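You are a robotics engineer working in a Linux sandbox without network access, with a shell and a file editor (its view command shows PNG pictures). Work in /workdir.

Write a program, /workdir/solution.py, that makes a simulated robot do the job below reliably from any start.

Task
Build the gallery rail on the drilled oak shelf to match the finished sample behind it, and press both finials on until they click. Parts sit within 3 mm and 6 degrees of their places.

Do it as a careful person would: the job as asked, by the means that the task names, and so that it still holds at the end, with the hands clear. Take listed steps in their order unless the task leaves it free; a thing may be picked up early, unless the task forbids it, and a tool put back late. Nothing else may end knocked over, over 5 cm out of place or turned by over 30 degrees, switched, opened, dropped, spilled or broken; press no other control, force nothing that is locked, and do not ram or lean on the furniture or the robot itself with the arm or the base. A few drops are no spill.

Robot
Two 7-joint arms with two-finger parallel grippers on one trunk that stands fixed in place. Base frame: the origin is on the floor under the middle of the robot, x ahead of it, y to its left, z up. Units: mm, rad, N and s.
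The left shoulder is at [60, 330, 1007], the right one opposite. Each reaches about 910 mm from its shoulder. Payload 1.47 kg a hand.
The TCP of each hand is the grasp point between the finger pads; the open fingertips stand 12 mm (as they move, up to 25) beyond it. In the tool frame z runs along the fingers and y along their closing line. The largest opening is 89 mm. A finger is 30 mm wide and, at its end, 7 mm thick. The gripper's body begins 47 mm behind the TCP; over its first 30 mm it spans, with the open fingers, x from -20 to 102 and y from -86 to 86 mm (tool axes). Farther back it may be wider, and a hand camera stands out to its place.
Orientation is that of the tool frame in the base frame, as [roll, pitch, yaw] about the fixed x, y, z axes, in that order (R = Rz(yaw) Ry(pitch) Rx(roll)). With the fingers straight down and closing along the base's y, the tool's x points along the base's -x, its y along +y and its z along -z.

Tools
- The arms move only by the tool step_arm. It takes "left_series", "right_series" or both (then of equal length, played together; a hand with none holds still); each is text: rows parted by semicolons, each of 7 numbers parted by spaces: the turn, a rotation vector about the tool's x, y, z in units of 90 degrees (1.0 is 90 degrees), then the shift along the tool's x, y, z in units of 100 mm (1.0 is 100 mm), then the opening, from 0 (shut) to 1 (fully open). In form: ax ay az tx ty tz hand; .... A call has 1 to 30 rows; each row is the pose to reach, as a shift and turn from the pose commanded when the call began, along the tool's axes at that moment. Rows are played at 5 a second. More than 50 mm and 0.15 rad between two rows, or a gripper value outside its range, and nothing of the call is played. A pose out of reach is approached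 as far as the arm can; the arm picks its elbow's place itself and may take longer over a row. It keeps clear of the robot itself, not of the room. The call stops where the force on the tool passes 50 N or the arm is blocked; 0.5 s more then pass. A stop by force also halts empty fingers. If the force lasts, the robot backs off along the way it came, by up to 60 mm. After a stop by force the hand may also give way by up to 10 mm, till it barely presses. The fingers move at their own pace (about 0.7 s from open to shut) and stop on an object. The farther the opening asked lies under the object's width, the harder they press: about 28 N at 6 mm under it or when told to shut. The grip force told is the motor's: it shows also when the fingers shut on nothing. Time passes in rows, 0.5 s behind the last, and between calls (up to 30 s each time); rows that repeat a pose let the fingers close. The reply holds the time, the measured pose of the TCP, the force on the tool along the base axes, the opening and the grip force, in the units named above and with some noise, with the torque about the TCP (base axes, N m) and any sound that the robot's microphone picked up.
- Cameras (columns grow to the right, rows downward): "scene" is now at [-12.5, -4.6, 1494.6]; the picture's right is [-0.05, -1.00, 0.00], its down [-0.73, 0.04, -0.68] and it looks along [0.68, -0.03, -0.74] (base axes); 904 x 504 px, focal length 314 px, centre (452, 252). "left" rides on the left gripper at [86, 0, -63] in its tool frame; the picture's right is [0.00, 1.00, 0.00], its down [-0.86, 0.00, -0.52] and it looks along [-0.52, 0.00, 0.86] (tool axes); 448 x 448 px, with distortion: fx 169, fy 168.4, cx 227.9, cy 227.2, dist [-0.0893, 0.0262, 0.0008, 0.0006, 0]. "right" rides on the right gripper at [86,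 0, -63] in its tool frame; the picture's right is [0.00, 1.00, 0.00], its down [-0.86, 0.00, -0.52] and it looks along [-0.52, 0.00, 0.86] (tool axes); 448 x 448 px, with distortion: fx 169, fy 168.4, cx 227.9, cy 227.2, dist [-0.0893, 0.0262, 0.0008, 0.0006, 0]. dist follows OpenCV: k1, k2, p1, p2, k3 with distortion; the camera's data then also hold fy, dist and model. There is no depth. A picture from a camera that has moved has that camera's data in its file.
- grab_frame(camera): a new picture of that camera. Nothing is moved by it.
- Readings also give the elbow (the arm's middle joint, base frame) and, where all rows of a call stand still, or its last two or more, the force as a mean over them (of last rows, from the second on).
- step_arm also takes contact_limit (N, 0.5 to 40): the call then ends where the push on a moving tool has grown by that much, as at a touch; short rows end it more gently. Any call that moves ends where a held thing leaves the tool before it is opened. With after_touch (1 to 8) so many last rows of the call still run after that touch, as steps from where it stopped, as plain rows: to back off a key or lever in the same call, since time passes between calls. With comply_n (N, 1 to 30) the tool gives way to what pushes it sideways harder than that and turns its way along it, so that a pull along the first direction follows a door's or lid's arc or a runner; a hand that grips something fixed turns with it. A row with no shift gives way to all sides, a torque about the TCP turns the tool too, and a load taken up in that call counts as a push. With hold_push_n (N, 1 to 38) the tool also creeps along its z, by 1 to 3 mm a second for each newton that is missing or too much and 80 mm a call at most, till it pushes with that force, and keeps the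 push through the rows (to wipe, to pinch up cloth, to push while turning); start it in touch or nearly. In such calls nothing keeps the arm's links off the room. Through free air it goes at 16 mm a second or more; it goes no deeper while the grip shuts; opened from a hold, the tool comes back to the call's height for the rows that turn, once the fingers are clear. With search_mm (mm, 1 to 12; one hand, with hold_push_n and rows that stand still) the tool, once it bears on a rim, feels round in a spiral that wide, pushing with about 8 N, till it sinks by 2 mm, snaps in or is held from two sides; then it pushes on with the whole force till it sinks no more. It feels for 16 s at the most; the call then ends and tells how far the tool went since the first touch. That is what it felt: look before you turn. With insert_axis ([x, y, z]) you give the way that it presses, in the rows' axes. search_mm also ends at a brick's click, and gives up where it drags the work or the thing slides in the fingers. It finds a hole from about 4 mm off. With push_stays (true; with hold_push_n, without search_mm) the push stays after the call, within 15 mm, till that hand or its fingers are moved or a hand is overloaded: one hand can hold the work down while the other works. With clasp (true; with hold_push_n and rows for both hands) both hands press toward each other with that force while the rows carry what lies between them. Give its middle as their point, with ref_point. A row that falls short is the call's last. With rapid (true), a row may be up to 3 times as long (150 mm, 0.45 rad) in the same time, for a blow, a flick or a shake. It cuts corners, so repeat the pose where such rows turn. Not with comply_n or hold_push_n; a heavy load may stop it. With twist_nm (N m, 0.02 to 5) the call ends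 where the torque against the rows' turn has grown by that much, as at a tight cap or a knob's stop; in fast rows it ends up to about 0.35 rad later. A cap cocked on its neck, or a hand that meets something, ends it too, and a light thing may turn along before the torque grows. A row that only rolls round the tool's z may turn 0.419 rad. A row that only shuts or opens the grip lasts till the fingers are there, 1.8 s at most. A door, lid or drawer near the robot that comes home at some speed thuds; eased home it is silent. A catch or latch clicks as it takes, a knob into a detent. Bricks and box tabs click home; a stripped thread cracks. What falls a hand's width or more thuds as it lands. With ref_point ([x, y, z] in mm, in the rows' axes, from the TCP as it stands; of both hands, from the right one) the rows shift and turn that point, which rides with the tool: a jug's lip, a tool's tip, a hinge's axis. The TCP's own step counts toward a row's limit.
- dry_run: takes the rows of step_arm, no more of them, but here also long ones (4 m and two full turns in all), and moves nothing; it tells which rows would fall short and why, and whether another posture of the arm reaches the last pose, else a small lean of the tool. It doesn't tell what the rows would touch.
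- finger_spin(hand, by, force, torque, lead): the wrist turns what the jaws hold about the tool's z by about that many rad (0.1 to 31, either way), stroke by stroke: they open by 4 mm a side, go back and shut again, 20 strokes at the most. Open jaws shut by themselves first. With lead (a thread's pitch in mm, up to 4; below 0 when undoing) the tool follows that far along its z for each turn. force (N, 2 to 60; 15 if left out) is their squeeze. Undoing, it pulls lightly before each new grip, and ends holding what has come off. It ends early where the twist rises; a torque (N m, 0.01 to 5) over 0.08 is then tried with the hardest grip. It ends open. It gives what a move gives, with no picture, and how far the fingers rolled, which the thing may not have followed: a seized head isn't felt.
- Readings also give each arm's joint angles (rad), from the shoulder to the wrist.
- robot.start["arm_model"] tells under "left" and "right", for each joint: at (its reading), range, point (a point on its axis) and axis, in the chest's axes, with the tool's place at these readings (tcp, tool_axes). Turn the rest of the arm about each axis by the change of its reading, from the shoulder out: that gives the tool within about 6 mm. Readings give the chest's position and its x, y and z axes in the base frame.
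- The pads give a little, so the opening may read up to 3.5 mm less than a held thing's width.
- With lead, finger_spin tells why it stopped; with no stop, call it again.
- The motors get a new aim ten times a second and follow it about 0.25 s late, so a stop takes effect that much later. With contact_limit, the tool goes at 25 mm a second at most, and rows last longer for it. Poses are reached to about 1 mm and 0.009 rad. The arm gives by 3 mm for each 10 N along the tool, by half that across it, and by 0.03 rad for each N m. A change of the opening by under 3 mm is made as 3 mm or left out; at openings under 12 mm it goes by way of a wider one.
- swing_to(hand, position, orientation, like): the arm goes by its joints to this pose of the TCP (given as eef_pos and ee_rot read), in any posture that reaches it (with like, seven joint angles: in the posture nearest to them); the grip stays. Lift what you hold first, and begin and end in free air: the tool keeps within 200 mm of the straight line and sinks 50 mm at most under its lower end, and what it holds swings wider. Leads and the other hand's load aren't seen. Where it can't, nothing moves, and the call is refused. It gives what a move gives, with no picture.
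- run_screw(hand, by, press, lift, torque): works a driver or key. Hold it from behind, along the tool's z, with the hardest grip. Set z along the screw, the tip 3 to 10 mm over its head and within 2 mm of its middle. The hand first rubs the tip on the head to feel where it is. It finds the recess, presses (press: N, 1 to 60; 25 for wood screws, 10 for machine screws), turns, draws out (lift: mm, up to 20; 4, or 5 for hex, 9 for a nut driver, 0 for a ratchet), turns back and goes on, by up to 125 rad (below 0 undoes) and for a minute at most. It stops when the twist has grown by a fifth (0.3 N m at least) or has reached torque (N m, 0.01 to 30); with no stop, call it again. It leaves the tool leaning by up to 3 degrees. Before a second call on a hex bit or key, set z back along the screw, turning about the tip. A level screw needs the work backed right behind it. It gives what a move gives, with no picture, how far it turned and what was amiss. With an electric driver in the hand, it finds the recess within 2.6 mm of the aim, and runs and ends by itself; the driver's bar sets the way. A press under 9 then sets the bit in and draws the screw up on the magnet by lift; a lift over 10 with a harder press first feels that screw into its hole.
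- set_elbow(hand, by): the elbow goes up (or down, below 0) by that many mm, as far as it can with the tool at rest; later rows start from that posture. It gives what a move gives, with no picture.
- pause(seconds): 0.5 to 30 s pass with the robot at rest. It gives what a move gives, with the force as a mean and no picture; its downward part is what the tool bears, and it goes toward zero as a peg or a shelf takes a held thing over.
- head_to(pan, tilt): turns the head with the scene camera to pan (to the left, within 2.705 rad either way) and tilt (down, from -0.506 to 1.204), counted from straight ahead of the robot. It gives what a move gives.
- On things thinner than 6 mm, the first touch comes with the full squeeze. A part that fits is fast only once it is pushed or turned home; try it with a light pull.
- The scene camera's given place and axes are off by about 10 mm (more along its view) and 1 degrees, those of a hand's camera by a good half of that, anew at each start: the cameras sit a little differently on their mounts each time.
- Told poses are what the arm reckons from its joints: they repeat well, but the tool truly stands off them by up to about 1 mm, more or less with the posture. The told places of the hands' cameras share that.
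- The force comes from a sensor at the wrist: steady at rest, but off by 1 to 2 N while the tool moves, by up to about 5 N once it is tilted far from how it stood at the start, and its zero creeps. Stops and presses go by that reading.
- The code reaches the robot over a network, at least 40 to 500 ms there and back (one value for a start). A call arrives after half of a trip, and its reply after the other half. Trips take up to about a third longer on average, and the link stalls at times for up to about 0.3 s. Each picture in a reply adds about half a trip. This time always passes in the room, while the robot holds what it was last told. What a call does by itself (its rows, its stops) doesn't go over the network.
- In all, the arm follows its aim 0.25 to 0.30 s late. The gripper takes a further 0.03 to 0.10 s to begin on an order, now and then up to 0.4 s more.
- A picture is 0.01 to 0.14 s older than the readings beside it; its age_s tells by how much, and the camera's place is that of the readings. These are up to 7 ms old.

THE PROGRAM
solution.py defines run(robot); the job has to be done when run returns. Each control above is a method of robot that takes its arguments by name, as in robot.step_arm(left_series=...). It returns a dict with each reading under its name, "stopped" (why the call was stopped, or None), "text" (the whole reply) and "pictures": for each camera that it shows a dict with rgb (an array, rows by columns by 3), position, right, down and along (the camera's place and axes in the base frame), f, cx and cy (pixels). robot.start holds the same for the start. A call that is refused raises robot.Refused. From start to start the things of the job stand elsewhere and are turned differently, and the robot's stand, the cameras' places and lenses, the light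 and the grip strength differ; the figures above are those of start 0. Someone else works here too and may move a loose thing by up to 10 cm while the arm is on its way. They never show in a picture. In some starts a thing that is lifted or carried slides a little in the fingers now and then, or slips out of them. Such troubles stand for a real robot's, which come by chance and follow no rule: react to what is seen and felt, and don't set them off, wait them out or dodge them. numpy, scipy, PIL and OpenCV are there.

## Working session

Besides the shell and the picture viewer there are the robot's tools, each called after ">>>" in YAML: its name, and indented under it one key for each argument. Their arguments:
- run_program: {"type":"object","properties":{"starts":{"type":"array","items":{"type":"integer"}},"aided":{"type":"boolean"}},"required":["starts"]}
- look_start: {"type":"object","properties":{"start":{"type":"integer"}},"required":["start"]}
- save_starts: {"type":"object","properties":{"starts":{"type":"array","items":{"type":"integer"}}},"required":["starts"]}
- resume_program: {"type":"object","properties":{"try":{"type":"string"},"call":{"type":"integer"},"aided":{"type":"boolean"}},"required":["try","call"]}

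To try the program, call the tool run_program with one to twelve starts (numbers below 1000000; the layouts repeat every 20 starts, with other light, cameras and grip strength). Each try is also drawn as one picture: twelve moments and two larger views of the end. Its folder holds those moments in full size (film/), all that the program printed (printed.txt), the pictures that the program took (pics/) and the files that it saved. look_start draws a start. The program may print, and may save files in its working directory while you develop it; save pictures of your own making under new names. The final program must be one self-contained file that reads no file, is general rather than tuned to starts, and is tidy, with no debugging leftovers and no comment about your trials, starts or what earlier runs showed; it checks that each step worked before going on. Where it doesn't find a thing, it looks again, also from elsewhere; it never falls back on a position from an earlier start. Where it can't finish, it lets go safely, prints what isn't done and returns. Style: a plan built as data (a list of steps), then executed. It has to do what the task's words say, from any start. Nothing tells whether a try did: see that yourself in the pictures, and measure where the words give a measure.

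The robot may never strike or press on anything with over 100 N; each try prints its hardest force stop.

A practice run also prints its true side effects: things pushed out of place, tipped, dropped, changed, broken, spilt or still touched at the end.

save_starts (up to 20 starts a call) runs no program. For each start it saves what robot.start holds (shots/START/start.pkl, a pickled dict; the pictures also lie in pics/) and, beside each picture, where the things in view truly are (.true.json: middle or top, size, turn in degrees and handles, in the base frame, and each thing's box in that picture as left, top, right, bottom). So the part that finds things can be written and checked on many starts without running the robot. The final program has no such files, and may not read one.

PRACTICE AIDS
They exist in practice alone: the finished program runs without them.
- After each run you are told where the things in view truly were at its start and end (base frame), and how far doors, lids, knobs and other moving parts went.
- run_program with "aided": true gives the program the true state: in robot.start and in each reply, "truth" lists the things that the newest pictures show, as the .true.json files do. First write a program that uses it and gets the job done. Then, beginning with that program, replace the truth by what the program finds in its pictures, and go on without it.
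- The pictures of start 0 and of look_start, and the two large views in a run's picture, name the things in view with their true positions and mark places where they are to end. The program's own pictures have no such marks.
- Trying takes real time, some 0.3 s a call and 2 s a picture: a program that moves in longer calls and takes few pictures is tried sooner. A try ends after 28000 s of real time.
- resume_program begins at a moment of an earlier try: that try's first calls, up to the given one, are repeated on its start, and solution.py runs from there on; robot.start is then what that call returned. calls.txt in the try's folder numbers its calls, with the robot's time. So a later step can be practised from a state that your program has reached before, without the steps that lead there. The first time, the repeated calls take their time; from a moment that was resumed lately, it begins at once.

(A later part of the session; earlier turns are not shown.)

```bash
cd /workdir; cat dev/src/10_base.py dev/src/20_parts.py dev/src/30_arm.py
```

```text
"""Builds the gallery rail on the drilled shelf and presses both finials home.

Lengths are in mm, angles in degrees and forces in N. A pose is a 4 x 4 matrix.
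"""
import itertools
from collections import namedtuple

import cv2
import numpy as np
from scipy import ndimage
from scipy.optimize import least_squares
from scipy.spatial.transform import Rotation

inv, norm = np.linalg.inv, np.linalg.norm


class Trouble(Exception):
    """A step did not work out."""


# ---------------------------------------------------------------- poses

def frame(position=(0, 0, 0), yaw=0.0, lean=0.0, roll=0.0):
    pose = np.eye(4)
    pose[:3, :3] = Rotation.from_euler("ZXY", [yaw, roll, -lean], degrees=True).as_matrix()
    pose[:3, 3] = position
    return pose


def tool(position=(0, 0, 0), yaw=0.0, lean=0.0, roll=0.0):
    """Fingers down, camera on the side of yaw; lean tips the fingers that way."""
    return frame(position, yaw, lean, roll) @ np.diag([1.0, -1.0, -1.0, 1.0])


def tool_angles(pose):
    yaw, roll, pitch = Rotation.from_matrix(pose[:3, :3] * [1, -1, -1]).as_euler("ZXY", degrees=True)
    return np.array([yaw, -pitch, roll])


def nudge(step):
    """The pose of a shift and a rotation vector."""
    pose = frame(step[:3])
    pose[:3, :3] = Rotation.from_rotvec(step[3:], degrees=True).as_matrix()
    return pose


def steps_of(pose):
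    return np.r_[pose[:3, 3], Rotation.from_matrix(pose[:3, :3]).as_rotvec(degrees=True)]


def raised(pose, height):
    return frame((0, 0, height)) @ pose


def place(pose, points):
    """Points carried by one pose or by a stack of poses."""
    return points @ np.swapaxes(pose[..., :3, :3], -1, -2) + pose[..., None, :3, 3]


def heading(vector):
    return np.degrees(np.arctan2(vector[1], vector[0]))


def wrap(angle):
    return (angle + 180) % 360 - 180


def unit(vectors):
    return vectors / (norm(vectors, axis=-1, keepdims=True) + 1e-9)


def dot(a, b):
    return np.sum(a * b, axis=-1, keepdims=True)


# ---------------------------------------------------------------- the parts

RING = np.stack([np.cos(np.arange(24) * np.pi / 12), np.sin(np.arange(24) * np.pi / 12)], axis=1)


def corners(box):
    return np.array(list(itertools.product(*np.transpose(box))), float)


def along_loop(loop, spacing):
    """Evenly spaced points along a closed line, and its direction at each."""
    sides = np.roll(loop, -1, axis=0) - loop
    ends = np.cumsum(norm(sides, axis=1))
    stations = np.arange(spacing / 2, ends[-1], spacing)
    side = np.searchsorted(ends, stations)
    tangents = unit(sides[side])
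    return loop[side] + sides[side] - (ends[side] - stations)[:, None] * tangents, tangents


def crosses(eye, points, boxes, margin=0.0, reach=np.inf):
    """Which lines of sight from the eye through the points meet a box; reach 1 ends them at the points."""
    grown = boxes + [[-margin], [margin]]
    times = (grown[:, :, None] - eye) / (points - eye + 1e-9)
    enter, leave = times.min(axis=1).max(axis=-1), times.max(axis=1).min(axis=-1)
    return ((enter < leave) & (leave > 0) & (enter < reach)).any(axis=0)


class Turned:
    """A part from the lathe, as convex pieces of (height, radius); height 0 is the face that it stands on."""
    round = True

    def __init__(self, name, width, pieces):
        self.name, self.width = name, width
        self.pieces = [np.array([(*(r * spoke), h) for h, r in piece for spoke in RING]) for piece in pieces]
        self.boxes = np.array([[piece.min(axis=0), piece.max(axis=0)] for piece in self.pieces])
        self.corners = np.vstack([piece[::6] for piece in self.pieces])
        self.foot, self.top = self.corners[:, 2].min(), self.corners[:, 2].max()
        self.radius = self.corners[:, 0].max()
        self.skin = np.vstack([piece[::3] for piece in self.pieces])

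    def outline(self, eye):
        """Points of the outline seen from the eye, the outline's direction there, and which are hole rims."""
        ahead = unit([0, 0, self.top / 2] - eye)
        right = unit(np.cross(ahead, [0.3, 0.5, 0.1]))
        axes = np.stack([right, np.cross(right, ahead)], axis=1)

        def flat(points):
            return np.float32(100 * (points - eye) @ axes / dot(points - eye, ahead))

        loops = [piece[cv2.convexHull(flat(piece), returnPoints=False)[:, 0]] for piece in self.pieces]
        points, tangents = [], []
        for loop in loops:
            own, directions = along_loop(loop, 1.2)
            others = [flat(other) for other in loops if other is not loop]
            beside = flat(own + 0.5 * unit(np.cross(directions, eye - own)))
            free = [all(cv2.pointPolygonTest(other, tuple(spot.tolist()), False) < 0 for other in others)
                    for spot in beside]
            points.append(own[free])
            tangents.append(directions[free])
        points = np.vstack(points)
        return points, np.vstack(tangents), np.zeros(len(points), bool)


class Plank:
    """A flat part, as boxes; holes are the middles of their upper rims."""
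    round = False

    def __init__(self, name, boxes, holes=(), bore=3.3):
        self.name, self.boxes, self.holes = name, np.array(boxes, float), np.array(holes, float)
        self.corners = np.vstack([corners(box) for box in self.boxes])
        self.foot, self.top = self.corners[:, 2].min(), self.corners[:, 2].max()
        self.width = np.ptp(self.corners[:, 1])
        rims = [along_loop(corners(box)[[1, 5, 7, 3]], 4.0) for box in self.boxes]
        self.skin = np.vstack([points for points, _ in rims])
        rims += [along_loop(hole + np.c_[bore * RING[::-1], np.zeros(24)], 1.0) for hole in self.holes]
        self.points, self.tangents = (np.vstack(part) for part in zip(*rims))

    def outline(self, eye):
        """As for a turned part, but only the upper edges, which stay sharp in any light."""
        in_hole = np.arange(len(self.points)) >= len(self.skin)
        beside = self.points + np.cross(self.tangents, [0, 0, 0.6])
        keep = ~np.where(in_hole, crosses(eye, self.points, self.boxes, -0.2, 1.0), crosses(eye, beside, self.boxes))
        return self.points[keep], self.tangents[keep], in_hole[keep]


PEG_BODY, RAIL_HEIGHT, SHELF_HEIGHT, RACK_HEIGHT = 46.0, 14.0, 21.0, 18.0
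TENON = [(-10, 2.3), (-9, 3.1), (0, 3.1)]
SPINDLE_HALF = [TENON, [(0, 6.5), (7, 6.5)], [(7, 5.5), (10, 5.5), (11, 4.6)]]
SPINDLE = Turned("spindle", 13.0, SPINDLE_HALF + [[(PEG_BODY - h, r) for h, r in piece] for piece in SPINDLE_HALF]
                 + [[(11, 4.6), (15, 5.8), (20, 7.25), (23, 7.5), (26, 7.25), (31, 5.8), (35, 4.6)]])
POST = Turned("post", 20.0, [TENON, [(0, 10), (PEG_BODY, 10)], [(PEG_BODY, 3.1), (58, 3.1), (69, 3.1), (70, 2.3)]])
FINIAL = Turned("finial", 19.0, [[(0, 9), (3.5, 9), (5.5, 7.5)],
                                 [(5, 7.2), (9, 8.9), (13, 9.3), (17, 8.5), (21, 5.9), (23.5, 2.3)]])
SHORT_RAIL = Plank("short rail", [[(-72, -10, 0), (-51.6, 10, 7)], [(-51.6, -10, 0), (72, 10, 14)]],
                   [(-62, 0, 7), (0, 0, 14), (60, 0, 14)], 3.6)
LONG_RAIL = Plank("long rail", [[(-190, -10, 0), (190, 10, 14)]],
                  [(x, 0, 14) for x in (-180, -108, -36, 36, 108, 180)], 3.6)
SHELF = Plank("shelf", [[(-80, -200, -19), (80, 200, 0)]],
              [(-62, y, 0) for y in (-180, -108, -36, 36, 108, 180)]
              + [(x, y, 0) for x in (0, 60) for y in (-180, 180)])
RACK_HOLES = [(x, y, 0) for x in (-24, 24) for y in (-72, -36, 0, 36, 72)]
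RACK = Plank("rack", [[(-42, -100, -RACK_HEIGHT), (42, 100, 0)]], RACK_HOLES + [(0, -92, 0), (0, 92, 0)])


class Thing:
    """A part and where it is: local is its pose on the thing or in the hand that carries it, if any."""

    def __init__(self, kind, local, carrier=None):
        self.kind, self.local, self.carrier = kind, local, carrier

    @property
    def pose(self):
        return self.carrier.pose @ self.local if self.carrier else self.local

    def put(self, pose, carrier):
        self.local, self.carrier = inv(carrier.pose) @ pose if carrier else pose, carrier

    @property
    def middle(self):
        return place(self.pose, np.array([[0, 0, (self.kind.foot + self.kind.top) / 2]]))[0]


def fingertip(gap):
    """How far the fingertips stand beyond the TCP."""
    return np.sqrt(55 ** 2 - (gap / 2 - 9) ** 2) - 29.9


def hand_boxes(gap):
    """The fingers, then the rest of the hand, as boxes in the tool frame."""
    half, tip = gap / 2, fingertip(gap)
    finger = np.array([[(-15, half, tip - 12), (15, half + 7, tip)], [(-15, half, tip - 42), (15, half + 15, tip - 12)],
                       [(-15, half + 2, tip - 55), (15, half + 30, tip - 42)],
                       [(-15, half + 2, -50), (15, max(58, half + 42), tip - 55)]])
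    other = np.sort(finger * [1, -1, 1], axis=1)
    body = [[(-28, -56, -100), (34, 56, -47)], [(-45, -58, -290), (45, 58, -100)],
            [(-61, -22, -130), (-28, 22, -84)], [(74, -17, -106), (117, 17, -68)]]
    return np.vstack([finger, other, body])


# ---------------------------------------------------------------- the arms

FULL_GAP = 88.7
UPPER_ARM, FOREARM, ELBOW_KINK = 297.7, 351.2, np.radians(12.75)
WRIST_ALONG, WRIST_ACROSS = 247.0, 76.0
AT_EASE = [-0.3, -0.3, 0.0, 2.3, 0.0, 1.1, -0.3]


class Arm:
    """One arm, with the pose that it was last told (aim) and the one that it reports (pose)."""

    def __init__(self, robot, side):
        self.robot, self.side = robot, side
        self.sign = 1 if side == "left" else -1
        self.shoulder = np.add(robot.start["chest position"], robot.start["arm_model"][side]["point"][0])
        self.offset = np.zeros(3)
        self.read(robot.start)
        self.aim, self.gap, self.load, self.parked = self.pose, FULL_GAP, None, False
        picture = robot.start["pictures"][side]
        camera = frame(picture["position"])
        axes = np.transpose([picture["right"], picture["down"], picture["along"]])
        camera[:3, :3] = Rotation.from_matrix(axes).as_matrix()
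        self.mount = inv(self.pose) @ camera

    def read(self, reply):
        self.reply = reply
        self.pose = frame(reply[self.side + "_eef_pos"] + self.offset)
        self.pose[:3, :3] = Rotation.from_euler("xyz", reply[self.side + "_ee_rot"]).as_matrix()
        self.opening = reply[self.side + "_opening"]
        self.force = np.array(reply[self.side + "_ft_force"])

    def bearing(self, point):
        return heading(point - self.shoulder)

    def posture(self, poses):
        """Spare reach, bend of the wrist and turn of the last joint at a stack of poses, elbow up."""
        along = poses[..., :3, 2]
        flange = poses[..., :3, 3] - WRIST_ALONG * along - self.shoulder
        outward = across = unit(flange - dot(flange, along) * along)
        for _ in range(3):
            wrist = flange - WRIST_ACROSS * across
            length, line = norm(wrist, axis=-1, keepdims=True), unit(wrist)
            cosine = (length ** 2 + FOREARM ** 2 - UPPER_ARM ** 2) / (2 * length * FOREARM)
            droop = np.arccos(np.clip(cosine, -1, 1)) + ELBOW_KINK
            forearm = np.cos(droop) * line + np.sin(droop) * unit(line * line[..., 2:] - [0, 0, 1])
            sideways = forearm - dot(forearm, along) * along
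            across = unit(sideways)
        bend = np.degrees(np.arctan2(norm(sideways, axis=-1), dot(forearm, along)[..., 0]))
        bend = np.where(dot(across, outward)[..., 0] > 0, bend, -bend)
        turn = np.degrees(np.arctan2(dot(across, poses[..., :3, 1]), dot(across, poses[..., :3, 0])))
        return UPPER_ARM + FOREARM - length[..., 0], bend, turn[..., 0]

    def strain(self, poses):
        """0 where the arm is at ease; 1 and more where it cannot be relied on."""
        spare, bend, turn = self.posture(poses)
        return (np.maximum(0, (25 - spare) / 20) ** 2 + np.maximum(0, (28 - bend) / 14) ** 2
                + np.maximum(0, (abs(turn) - 140) / 28) ** 2)

    def follow(self, poses, gap=None, stride=45.0, rest=0, **options):
        """Moves through the poses in straight lines; tells whether the last one was reached unstopped."""
        self.gap, self.parked = self.gap if gap is None else gap, False
        rows, last = [], self.aim
        for pose in poses:
            step = steps_of(inv(last) @ pose)
            count = int(np.ceil(max(norm(step[:3]) / stride, norm(step[3:]) / 7.5, 0.1)))
            rows += [last @ nudge(step * (i + 1) / count) for i in range(count)]
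            last = pose
        rows += [last] * rest
        for first in range(0, len(rows), 30):
            batch = rows[first:first + 30]
            numbers = [np.r_[step[3:] / 90, step[:3] / 100, self.gap / FULL_GAP]
                       for step in (steps_of(inv(self.aim) @ row) for row in batch)]
            series = "; ".join(" ".join(f"{value:.5f}" for value in row) for row in numbers)
            self.read(self.robot.step_arm(**{self.side + "_series": series}, **options))
            self.aim = batch[-1].copy()
            if self.load and self.opening < 0.6 * self.load.kind.width:
                self.aim = self.pose
                raise Trouble(f"the {self.load.kind.name} slipped out of the fingers")
            if self.reply["stopped"]:
                self.aim[2, 3] = self.pose[2, 3]
            miss = steps_of(inv(self.aim) @ self.pose)
            astray = (norm(miss[:3]) > 6 or norm(miss[3:]) > 2) and norm(self.force) < 7
            if astray:
                self.aim = self.pose
            if astray or self.reply["stopped"]:
                return False
        return True

    def rise(self, height, **options):
        return self.follow([raised(self.aim, height)], **options)

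    def grip(self, gap):
        self.follow([self.aim], gap, rest=3)

    def travel(self, goal, floor, gap=None):
        """Goes to a pose with fingers and load kept above the height floor on the way."""
        ends = []
        for pose in (self.aim, goal):
            angles, bearing = tool_angles(pose), self.bearing(pose[:3, 3])
            angles[0] = bearing + wrap(angles[0] - bearing)
            ends.append(np.r_[pose[:3, 3], angles])
        change = ends[1] - ends[0]
        count = int(np.ceil(max(norm(change[:3]) / 44, norm(change[3:]) / 7.3, 1)))
        lowest = np.array([[-15, 0, 25], [15, 0, 25], [-60, 0, -85], [100, 0, -70]])
        if self.load:
            lowest = np.vstack([lowest, place(self.load.local, self.load.kind.corners)])
        way = []
        for i in range(count + 1):
            x, y, z, yaw, lean, roll = ends[0] + change * i / count
            choices = np.array([tool((x, y, z), yaw, lean * share, roll) for share in np.linspace(1, 0, 11)])
            choices[:, 2, 3] += np.maximum(0, floor - place(choices, lowest)[..., 2].min(axis=1))
            cost = self.strain(choices) + np.linspace(0, 1, 11) ** 2
            way.append(choices[np.argmin(cost) if 0 < i < count else 0])
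        if not self.follow(way + [goal], gap, rest=1):
            raise Trouble(f"the {self.side} arm did not get where it was sent")
        self.aim = self.aim @ nudge(0.4 * steps_of(inv(self.aim) @ self.pose))

    def park(self, floor):
        """Draws the hand back to its own side and puts the joints at ease."""
        if self.parked:
            return
        self.rise(max(0, floor + 80 - self.pose[2, 3]))
        position = self.shoulder + [370, 120 * self.sign, -20]
        self.read(self.robot.swing_to(hand=self.side, position=position.tolist(), orientation=[np.pi, 0, 0],
                                      like=AT_EASE))
        self.aim, self.parked = self.pose, True

    def settle(self, goal, point, within=0.4, yaw_within=1.0):
        """Comes down to a pose, and again until a point of the tool frame is over its place.

        The arm lands on a coarse grid that shifts with each move, so only the axes that are off are moved.
        """
        self.follow([goal])
        for _ in range(10):
            miss = (place(self.pose, point[None]) - place(goal, point[None]))[0] * [1, 1, 0]
            turn = steps_of(self.pose @ inv(goal))[5]
            off, askew = abs(miss) > within, abs(turn) > yaw_within
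            if not (off.any() or askew):
                return
            again = self.aim.copy()
            again[:3, :3] = frame(yaw=-0.7 * turn * askew)[:3, :3] @ again[:3, :3]
            again[:3, 3] -= 0.7 * miss * off
            away = again.copy()
            away[:3, :3] = frame(yaw=1.3 * np.sign(turn) * askew)[:3, :3] @ away[:3, :3]
            away[:3, 3] += 2.6 * np.sign(miss) * off + [0, 0, 2]
            self.follow([away, again])

    def eye(self, position, yaw, lean):
        """The pose that puts the camera at a place, drawn in toward the shoulder as far as need be."""
        pose = tool(position, yaw, lean)
        pose[:3, 3] -= pose[:3, :3] @ self.mount[:3, 3]
        while self.posture(pose)[0] < 15:
            pose[:2, 3] -= 5 * unit(pose[:2, 3] - self.shoulder[:2])
        return pose

    def look(self):
        return View(self, self.robot.grab_frame(camera=self.side)["pictures"][self.side])
```

```bash
cd /workdir; cat dev/src/40_vision.py dev/src/50_grips.py dev/src/60_bench.py
```

```text
# ---------------------------------------------------------------- seeing

class View:
    """A picture from a hand's camera, balanced so that the table is grey and wood is red minus blue."""

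    def __init__(self, arm, picture):
        self.arm, self.tool, self.lens = arm, arm.pose, picture
        self.hand = hand_boxes(arm.opening)[:9]
        rgb = cv2.GaussianBlur(np.float32(picture["rgb"]), (0, 0), 0.7)
        pixels = rgb[::4, ::4].reshape(-1, 3)
        bright = pixels.max(axis=1)
        grey = pixels[(np.ptp(pixels, axis=1) < 0.25 * bright) & (bright > 30) & (bright < 200)]
        self.rgb = rgb * np.float32(80 / np.median(grey[:, 1]) / np.median(grey / grey[:, 1:2], axis=0))
        self.wood = self.rgb[..., 0] - self.rgb[..., 2]

    @property
    def camera(self):
        return self.tool @ self.arm.mount

    def project(self, points):
        """Pixels of points that are given in the camera's frame."""
        x, y = np.moveaxis(np.clip(points[..., :2] / np.maximum(points[..., 2:], 1e-3), -2.5, 2.5), -1, 0)
        k1, k2, p1, p2, k3 = self.lens["dist"]
        r2 = x * x + y * y
        radial = 1 + r2 * (k1 + r2 * (k2 + r2 * k3))
        column = self.lens["f"] * (x * radial + 2 * p1 * x * y + p2 * (r2 + 2 * x * x)) + self.lens["cx"]
        row = self.lens["fy"] * (y * radial + 2 * p2 * x * y + p1 * (r2 + 2 * y * y)) + self.lens["cy"]
        return np.stack([column, row], axis=-1)

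    def pixels(self, points):
        return self.project(place(inv(self.camera), points))

    def shows(self, points, margin=2.0):
        """Which points lie in the picture and clear of the hand."""
        pixels = self.pixels(points)
        inside = ((pixels > 4) & (pixels < np.array(self.wood.shape[::-1]) - 5)).all(axis=-1)
        return inside & ~crosses(self.arm.mount[:3, 3], place(inv(self.tool), points), self.hand, margin)


def sample(image, pixels):
    return cv2.remap(image, np.float32(pixels), None, cv2.INTER_CUBIC, borderMode=cv2.BORDER_REPLICATE)


Marks = namedtuple("Marks", "view points pixels normals offsets clear")


def find_edges(view, thing, pose, others, span):
    """Looks across the expected outline, span pixels to either side, for where the wood ends."""
    eye = view.camera[:3, 3]
    local, tangents, in_hole = thing.kind.outline(place(inv(pose), eye[None])[0])
    points = place(pose, local)
    keep = view.shows(points)
    for other in others:
        back = inv(other.pose)
        keep &= ~crosses(place(back, eye[None])[0], place(back, points), other.kind.boxes, 2.0,
                         np.where(in_hole, 1.0 if other.kind.round else 0.97, np.inf))
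    if keep.sum() < 4:
        return None
    pixels = view.pixels(points[keep])
    normals = unit(view.pixels(place(pose, (local + 0.3 * tangents)[keep])) - pixels) @ [[0, 1], [-1, 0]]
    steps = np.arange(-span - 2, span + 2.1, 0.5)
    profiles = sample(view.wood, pixels[:, None] + steps[:, None] * normals[:, None])
    drops, steps = profiles[:, :-4] - profiles[:, 4:], steps[2:-2]
    best = 2 + np.argmax((drops * (1 - 0.4 * (steps / span) ** 2))[:, 2:-2], axis=1)
    around = best[:, None] + np.arange(-2, 3)
    peak = np.take_along_axis(drops, around, axis=1)
    slope, curve = peak @ [-2, -1, 0, 1, 2] / 10, peak @ [-2, 1, 2, 1, -2] / 7
    shift = slope / np.maximum(curve, 1e-3)
    clear = (peak[:, 2] > 7) & (abs(shift) < 1.2)
    return Marks(view, local[keep], pixels, normals, steps[best] + 0.5 * np.clip(shift, -1, 1), clear)


def fit(thing, views, others, spread, pivot=None, spans=(8, 4, 2, 2), mount_spread=None):
    """The pose at which a thing's outline meets the edges in the views, and the share of the outline that does.

    spread tells how far it may shift and turn about the pivot; with mount_spread the camera's seat is fitted too.
    """
    pivot = frame(thing.middle) if pivot is None else pivot
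    arm, start, seat = views[0].arm, inv(pivot) @ thing.pose, views[0].arm.mount
    guess, share = np.zeros(7 if mount_spread is None else 13), 0.0

    def apply(values):
        if mount_spread is not None:
            arm.mount = seat @ nudge(values[7:] * mount_spread)
        return pivot @ nudge(values[1:7] * spread) @ start

    def misses(values):
        pose, swell = apply(values), 0.3 * values[0]
        return np.concatenate([
            (dot(m.view.pixels(place(pose, m.points)) - m.pixels, m.normals)[:, 0] + swell - m.offsets)
            for m in marks])

    for span in spans:
        marks = [find_edges(view, thing, apply(guess), others, span) for view in views]
        marks = [m for m in marks if m]
        if not marks:
            break
        clear, tolerance = np.concatenate([m.clear for m in marks]), span / 4

        def residuals(values):
            error = misses(values)[clear] / tolerance
            return np.r_[np.sign(error) * np.sqrt(np.log1p(error ** 2)), values]

        guess = least_squares(residuals, guess, diff_step=None, max_nfev=15, xtol=1e-4, ftol=1e-4).x
        share = np.sum(clear * np.exp(-misses(guess) ** 2 / 2)) / max(len(clear), 25)
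    return apply(guess), share


RESTING = np.array([10, 10, 0.05, 0.01, 0.01, 10])
LOOSE = np.array([10, 10, 1.0, 0.1, 0.1, 20])
AREA, CELL = np.array([[496, -640], [900, 640]]), 2.0


def best_fit(kind, poses, views, others, spread=RESTING, **options):
    """Of several guesses at a thing's pose, the one that fits best."""
    fits = [fit(Thing(kind, pose), views, others, spread, **options) for pose in poses]
    return max(fits, key=lambda found: found[1])


def plan_view(views, height):
    """The work area from straight above, as colours; each spot comes from the views that look down on it most."""
    x, y = np.meshgrid(*(np.arange(low, high, CELL) for low, high in AREA.T), indexing="ij")
    points = np.stack([x, y, np.full_like(x, height)], axis=-1).reshape(-1, 3)
    total, weights = 0.0, 1e-12
    for view in views:
        steep = -unit(points - view.camera[:3, 3])[:, 2:]
        weight = (view.shows(points, 4.0)[:, None] * steep ** 24).reshape(*x.shape, 1)
        total = total + weight * sample(view.rgb, view.pixels(points).reshape(*x.shape, 2))
        weights = weights + weight
    return np.float32(total / weights)


def woodiness(rgb):
    return np.clip(((rgb[..., 0] - rgb[..., 2]) / (rgb[..., 0] + rgb[..., 2] + 10) - 0.06) / 0.08, 0, 1)


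def blank(chart, thing, margin):
    """Wipes a thing off a chart of the work area."""
    cells = (place(thing.pose, thing.kind.corners)[:, :2] - AREA[0]) / CELL
    hull = cv2.convexHull(np.int32(np.round(cells[:, ::-1])))
    cv2.fillConvexPoly(chart, hull, 0)
    cv2.polylines(chart, [hull], True, 0, int(2 * margin / CELL) + 1)


def match(chart, length, width):
    """Where on the chart a patch of this size stands out best: score, middle and direction."""
    size = int((np.hypot(length, width) / 2 + 14) / CELL)
    x, y = np.meshgrid(*[np.arange(-size, size + 1) * CELL] * 2, indexing="ij")
    found = []
    for yaw in np.arange(0, 180, 3 if length > 100 else 15):
        turned = (x + 1j * y) * np.exp(-1j * np.radians(yaw))
        outside = np.maximum(abs(turned.real) - length / 2, abs(turned.imag) - width / 2)
        inner, ring = (outside < -2) & (outside > -30), (outside > 3) & (outside < 11)
        scores = cv2.filter2D(chart, -1, np.float32(inner / inner.sum() - ring / ring.sum()),
                              borderType=cv2.BORDER_CONSTANT)
        cell = np.unravel_index(np.argmax(scores), scores.shape)
        found.append((scores[cell], AREA[0] + CELL * np.array(cell), yaw))
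    return max(found, key=lambda entry: entry[0])


# ---------------------------------------------------------------- grips

Grip = namedtuple("Grip", "local cost")
Leg = namedtuple("Leg", "arm thing take goal leave")
SPINS = np.array([frame(yaw=yaw) for yaw in range(0, 360, 10)])
TIPPED = 22.0


def pad_grip(kind, point, lean, depth, aside=0.0, yaw=0.0, roll=0.0):
    """The tool's pose on a part that has the point on the pads, depth behind their tips."""
    return tool(point, yaw, lean, roll) @ frame((-aside, 0, depth - fingertip(kind.width)))


def low_grip(kind, along, lean, yaw=0.0):
    """A grip on a low part, with the pads' lowest corner just above its foot."""
    tilt, side = np.radians(max(abs(lean), 1)), np.copysign(1, lean)
    inward = min(15 * np.cos(tilt), 11 / np.tan(2 * tilt))
    return frame((along, 0, 2.0), yaw) @ pad_grip(kind, (-side * inward, 0, 0), lean, 0, -15 * side)


def grips(kind, lying):
    """The ways to hold a part, each with its drawback."""
    if kind is FINIAL and lying:
        return [Grip(pad_grip(kind, (0, 0, 13), 82, 5.5, -2.5), 0.0)]
    if kind is FINIAL:
        return [Grip(low_grip(kind, 0, lean), ((lean - 10) / 35) ** 2) for lean in (0, 10, 20, 28, 35, 42)]
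    if kind.round and lying:
        return [Grip(pad_grip(kind, (0, 0, 42), lean, 3.5, 9), 0.0) for lean in (68, 76)]
    if kind.round:
        point = (0, 0, 33 if kind is SPINDLE else 24)
        return [Grip(pad_grip(kind, point, lean, 0), ((lean - 12) / 30) ** 2) for lean in (5, 12, 20, 27, 34, 41, 48)]
    places = (-30, -10, 10, 30, 50) if kind is SHORT_RAIL else range(-144, 145, 36)
    ways = list(itertools.product(places, (0, 180), (-30, -15, 0, 15, 25, 35, 45)))
    found = [Grip(low_grip(kind, x, lean, yaw), (x / 120) ** 2 + ((lean - 10) / 45) ** 2) for x, yaw, lean in ways]
    if kind is LONG_RAIL:
        found += [Grip(pad_grip(kind, (x, 0, 7), lean, 10, 0, yaw, roll), 2 + (x / 120) ** 2 + ((lean - 10) / 45) ** 2)
                  for x, yaw, lean in ways for roll in (-35, 35) if abs(lean) < 30]
    return found


def is_lying(thing):
    return thing.pose[2, 2] < 0.5


def tipped(thing):
    """A finial leaning on the rim of its foot, from where it rights itself."""
    return Thing(thing.kind, thing.pose @ frame((0, 0, thing.kind.radius * np.sin(np.radians(TIPPED))), 0, -TIPPED))


def standings(thing):
    """The poses that count as the same: a round part on its foot may be turned any way."""
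    if not thing.kind.round or is_lying(thing):
        return thing.pose[None]
    origin = frame(thing.pose[:3, 3])
    return origin @ SPINS @ inv(origin) @ thing.pose


def box_distance(points, boxes):
    """How far points lie outside the nearest of some boxes."""
    nearest = np.inf
    for low, high in boxes:
        nearest = np.minimum(nearest, np.maximum(low - points, points - high).max(axis=-1))
    return nearest


# ---------------------------------------------------------------- the bench: what is where

PARTS = {LONG_RAIL: 1, SHORT_RAIL: 2, POST: 2, SPINDLE: 8, FINIAL: 2}
TABLE_GUESS = 740.0


class Bench:
    """Finds the parts and keeps track of them."""

    def __init__(self, robot):
        self.arms = [Arm(robot, "left"), Arm(robot, "right")]
        self.things, self.shelf, self.rack, self.clutter = [], None, None, None
        self.table = TABLE_GUESS

    @property
    def floor(self):
        """The height that a travelling hand and its load keep above."""
        return max([self.table + 90] + [place(thing.pose, thing.kind.corners)[:, 2].max() for thing in self.things
                                        if not isinstance(thing.carrier, Arm)]) + 14

    def others(self, thing):
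        return [other for other in self.things if other is not thing]

    def use(self, arm):
        for other in self.arms:
            if other is not arm:
                other.park(self.floor)

    def look_from(self, arm, position, yaw=None, lean=20, gap=FULL_GAP):
        self.use(arm)
        position = np.array(position, float)
        pose = arm.eye(position, arm.bearing(position) if yaw is None else yaw, lean)
        arm.travel(pose, min(self.floor, pose[2, 3]), gap)
        return arm.look()

    def overview(self, arm, shift=0.0):
        return [self.look_from(arm, (640 + shift, arm.sign * y + shift, self.table + 300)) for y in (400, 130)]

    def survey(self):
        """Finds the shelf, fits each camera's seat on it, then finds the rack and all parts."""
        views = []
        for arm in self.arms:
            arm.park(self.floor)
        for arm in self.arms:
            views += self.calibrate(arm)
        self.find_rack(views)
        self.find_loose(views)
        self.map_clutter(views)

    def calibrate(self, arm):
        for shift in (0, 40, -40):
            views = self.overview(arm, shift)
            level = self.table + SHELF_HEIGHT
            _, middle, yaw = match(woodiness(plan_view(views, level)), 160, 400)
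            guesses = [frame((*middle, level), yaw + turn) for turn in (0, 180)]
            pose, share = best_fit(SHELF, guesses, views[1:], [], np.array([20, 20, 20, 1, 1, 5]), spans=(16, 8, 4, 2))
            note("shelf", steps_of(pose), share)  #D
            if share > 0.8:
                break
        else:
            raise Trouble("the shelf was not found")
        shelf, side = Thing(SHELF, frame((*pose[:2, 3], level), heading(pose[:, 0]))), arm.sign
        close = [self.look_from(arm, shelf.pose[:3, 3] + (x, side * y, z), side * yaw, lean)
                 for x, y, z, yaw, lean in ((-70, 20, 210, -20, 20), (-30, 60, 190, 65, 15),
                                            (0, 80, 170, -15, -12), (-50, 90, 210, -95, 42))]
        shelf.local, share = fit(shelf, views[1:] + close, [], np.array([10, 10, 10, 0.2, 0.2, 5]),
                                 spans=(16, 8, 4, 2, 2), mount_spread=np.array([8, 8, 15, 1, 1, 1]))
        note("calibrated", arm.side, steps_of(shelf.pose), share, steps_of(arm.mount))  #D
        if share < 0.7:
            raise Trouble(f"the {arm.side} camera could not be fitted to the shelf")
        if self.shelf is None:
            self.shelf, self.table = shelf, shelf.pose[2, 3] - SHELF_HEIGHT
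            self.things.append(shelf)
        else:
            arm.offset = self.shelf.pose[:3, 3] - shelf.pose[:3, 3]
            arm.aim = frame(arm.offset) @ arm.aim
            arm.read(arm.reply)
            for view in views:
                view.tool = frame(arm.offset) @ view.tool
        return views

    @staticmethod
    def nearest(views, point, count=1):
        views = [view for view in views if view.shows(np.array([point]))[0]] or views
        return sorted(views, key=lambda view: norm(view.camera[:3, 3] - point))[:count]

    def chart(self, views, height):
        """Where wood shows that no known thing accounts for."""
        chart = woodiness(plan_view(views, self.table + height))
        for thing in self.things:
            blank(chart, thing, 7)
        return chart

    def find_rack(self, views):
        _, middle, yaw = match(self.chart(views, RACK_HEIGHT), 84, 200)
        self.rack = Thing(RACK, frame((*middle, self.table + RACK_HEIGHT), yaw))
        pegs = [Thing(POST, frame(hole), self.rack) for hole in RACK_HOLES]
        view = self.nearest(views, self.rack.middle)[0]
        self.rack.local, share = fit(self.rack, [view], pegs, LOOSE)
        note("rack", steps_of(self.rack.pose), share)  #D
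        if share < 0.6:
            raise Trouble("the rack was not found")
        light = [sample(view.rgb, view.pixels(place(peg.pose, np.array([[0, 0, h] for h in (38, 42, 46)])))[None])
                 [..., 0].mean() for peg in pegs]
        note("peg light", np.array(light))  #D
        for index in np.argsort(light)[PARTS[POST]:]:
            pegs[index].kind = SPINDLE
        self.things += [self.rack] + pegs

    def guesses(self, kind, middle, yaw):
        """The ways that a part may rest on the table around a spot."""
        spot = np.array([*middle, self.table])
        if not kind.round:
            return [frame(spot, yaw), frame(spot, yaw + 180)]
        turns = range(0, 360, 45) if kind is FINIAL else (0, 180)
        centre = frame((0, 0, -(kind.foot + kind.top) / 2))
        lying = [frame(spot + (0, 0, kind.radius), yaw + turn, -88 if kind is FINIAL else -90) @ centre
                 for turn in turns]
        return [frame(spot)] + lying if kind is FINIAL else lying

    def find_loose(self, views):
        """Finds the parts that are neither in the rack nor on the shelf."""
        self.things = [thing for thing in self.things if thing.carrier or thing.kind not in PARTS]
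        chart = self.chart(views, 12)
        for kind, count in PARTS.items():
            length = np.ptp(kind.corners[:, 0]) if kind in (FINIAL, SHORT_RAIL, LONG_RAIL) else kind.top - kind.foot
            trial = chart.copy()
            for _ in range(count + 4):
                if sum(thing.kind is kind for thing in self.things) >= count:
                    break
                score, middle, yaw = match(trial, length, kind.width)
                guesses = self.guesses(kind, middle, yaw)
                near = self.nearest(views, guesses[0][:3, 3], 2)
                pose, share = best_fit(kind, guesses, [view for view in near if view.arm is near[0].arm],
                                       self.things, spread=LOOSE, spans=(6, 3, 2, 2))
                note("found?", kind.name, score, steps_of(pose), share)  #D
                blank(trial, Thing(kind, guesses[0]), 7)
                if share > 0.5:
                    self.things.append(Thing(kind, pose))
                    blank(chart, self.things[-1], 7)

    def map_clutter(self, views):
        """Charts whatever is neither table, mat nor a known thing."""
        rgb = plan_view(views, self.table)
        grey = np.median(rgb[..., 1])
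        clutter = np.uint8((woodiness(rgb) > 0.8) | (rgb[..., 1] > 1.6 * grey))
        for thing in self.things:
            blank(clutter, thing, 35)
        self.clutter = cv2.morphologyEx(clutter, cv2.MORPH_OPEN, np.ones((5, 5), np.uint8)) > 0

    def room(self, points, ignore=None):
        """How far points on the table lie from anything that is not bare table."""
        bare = np.uint8(~self.clutter)
        for thing in self.others(ignore):
            blank(bare, thing, 0)
        distance = ndimage.distance_transform_edt(np.pad(bare, 1)) * CELL
        return ndimage.map_coordinates(distance, ((points[:, :2] - AREA[0]) / CELL + 1).T, order=1)

    def refresh(self, thing, views, spread=None):
        """Measures a resting thing anew; tells whether it is about where it was believed to be."""
        others = [other for other in self.others(thing) if other is not thing.carrier or thing.kind is SHORT_RAIL]
        pose, share = fit(thing, views, others, RESTING if spread is None else spread)
        note("refresh", thing.kind.name, steps_of(frame(-thing.middle) @ pose @ inv(thing.pose) @ frame(thing.middle)), share)  #D
        if share > 0.55:
            thing.put(pose, thing.carrier)
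        return share > 0.55
```

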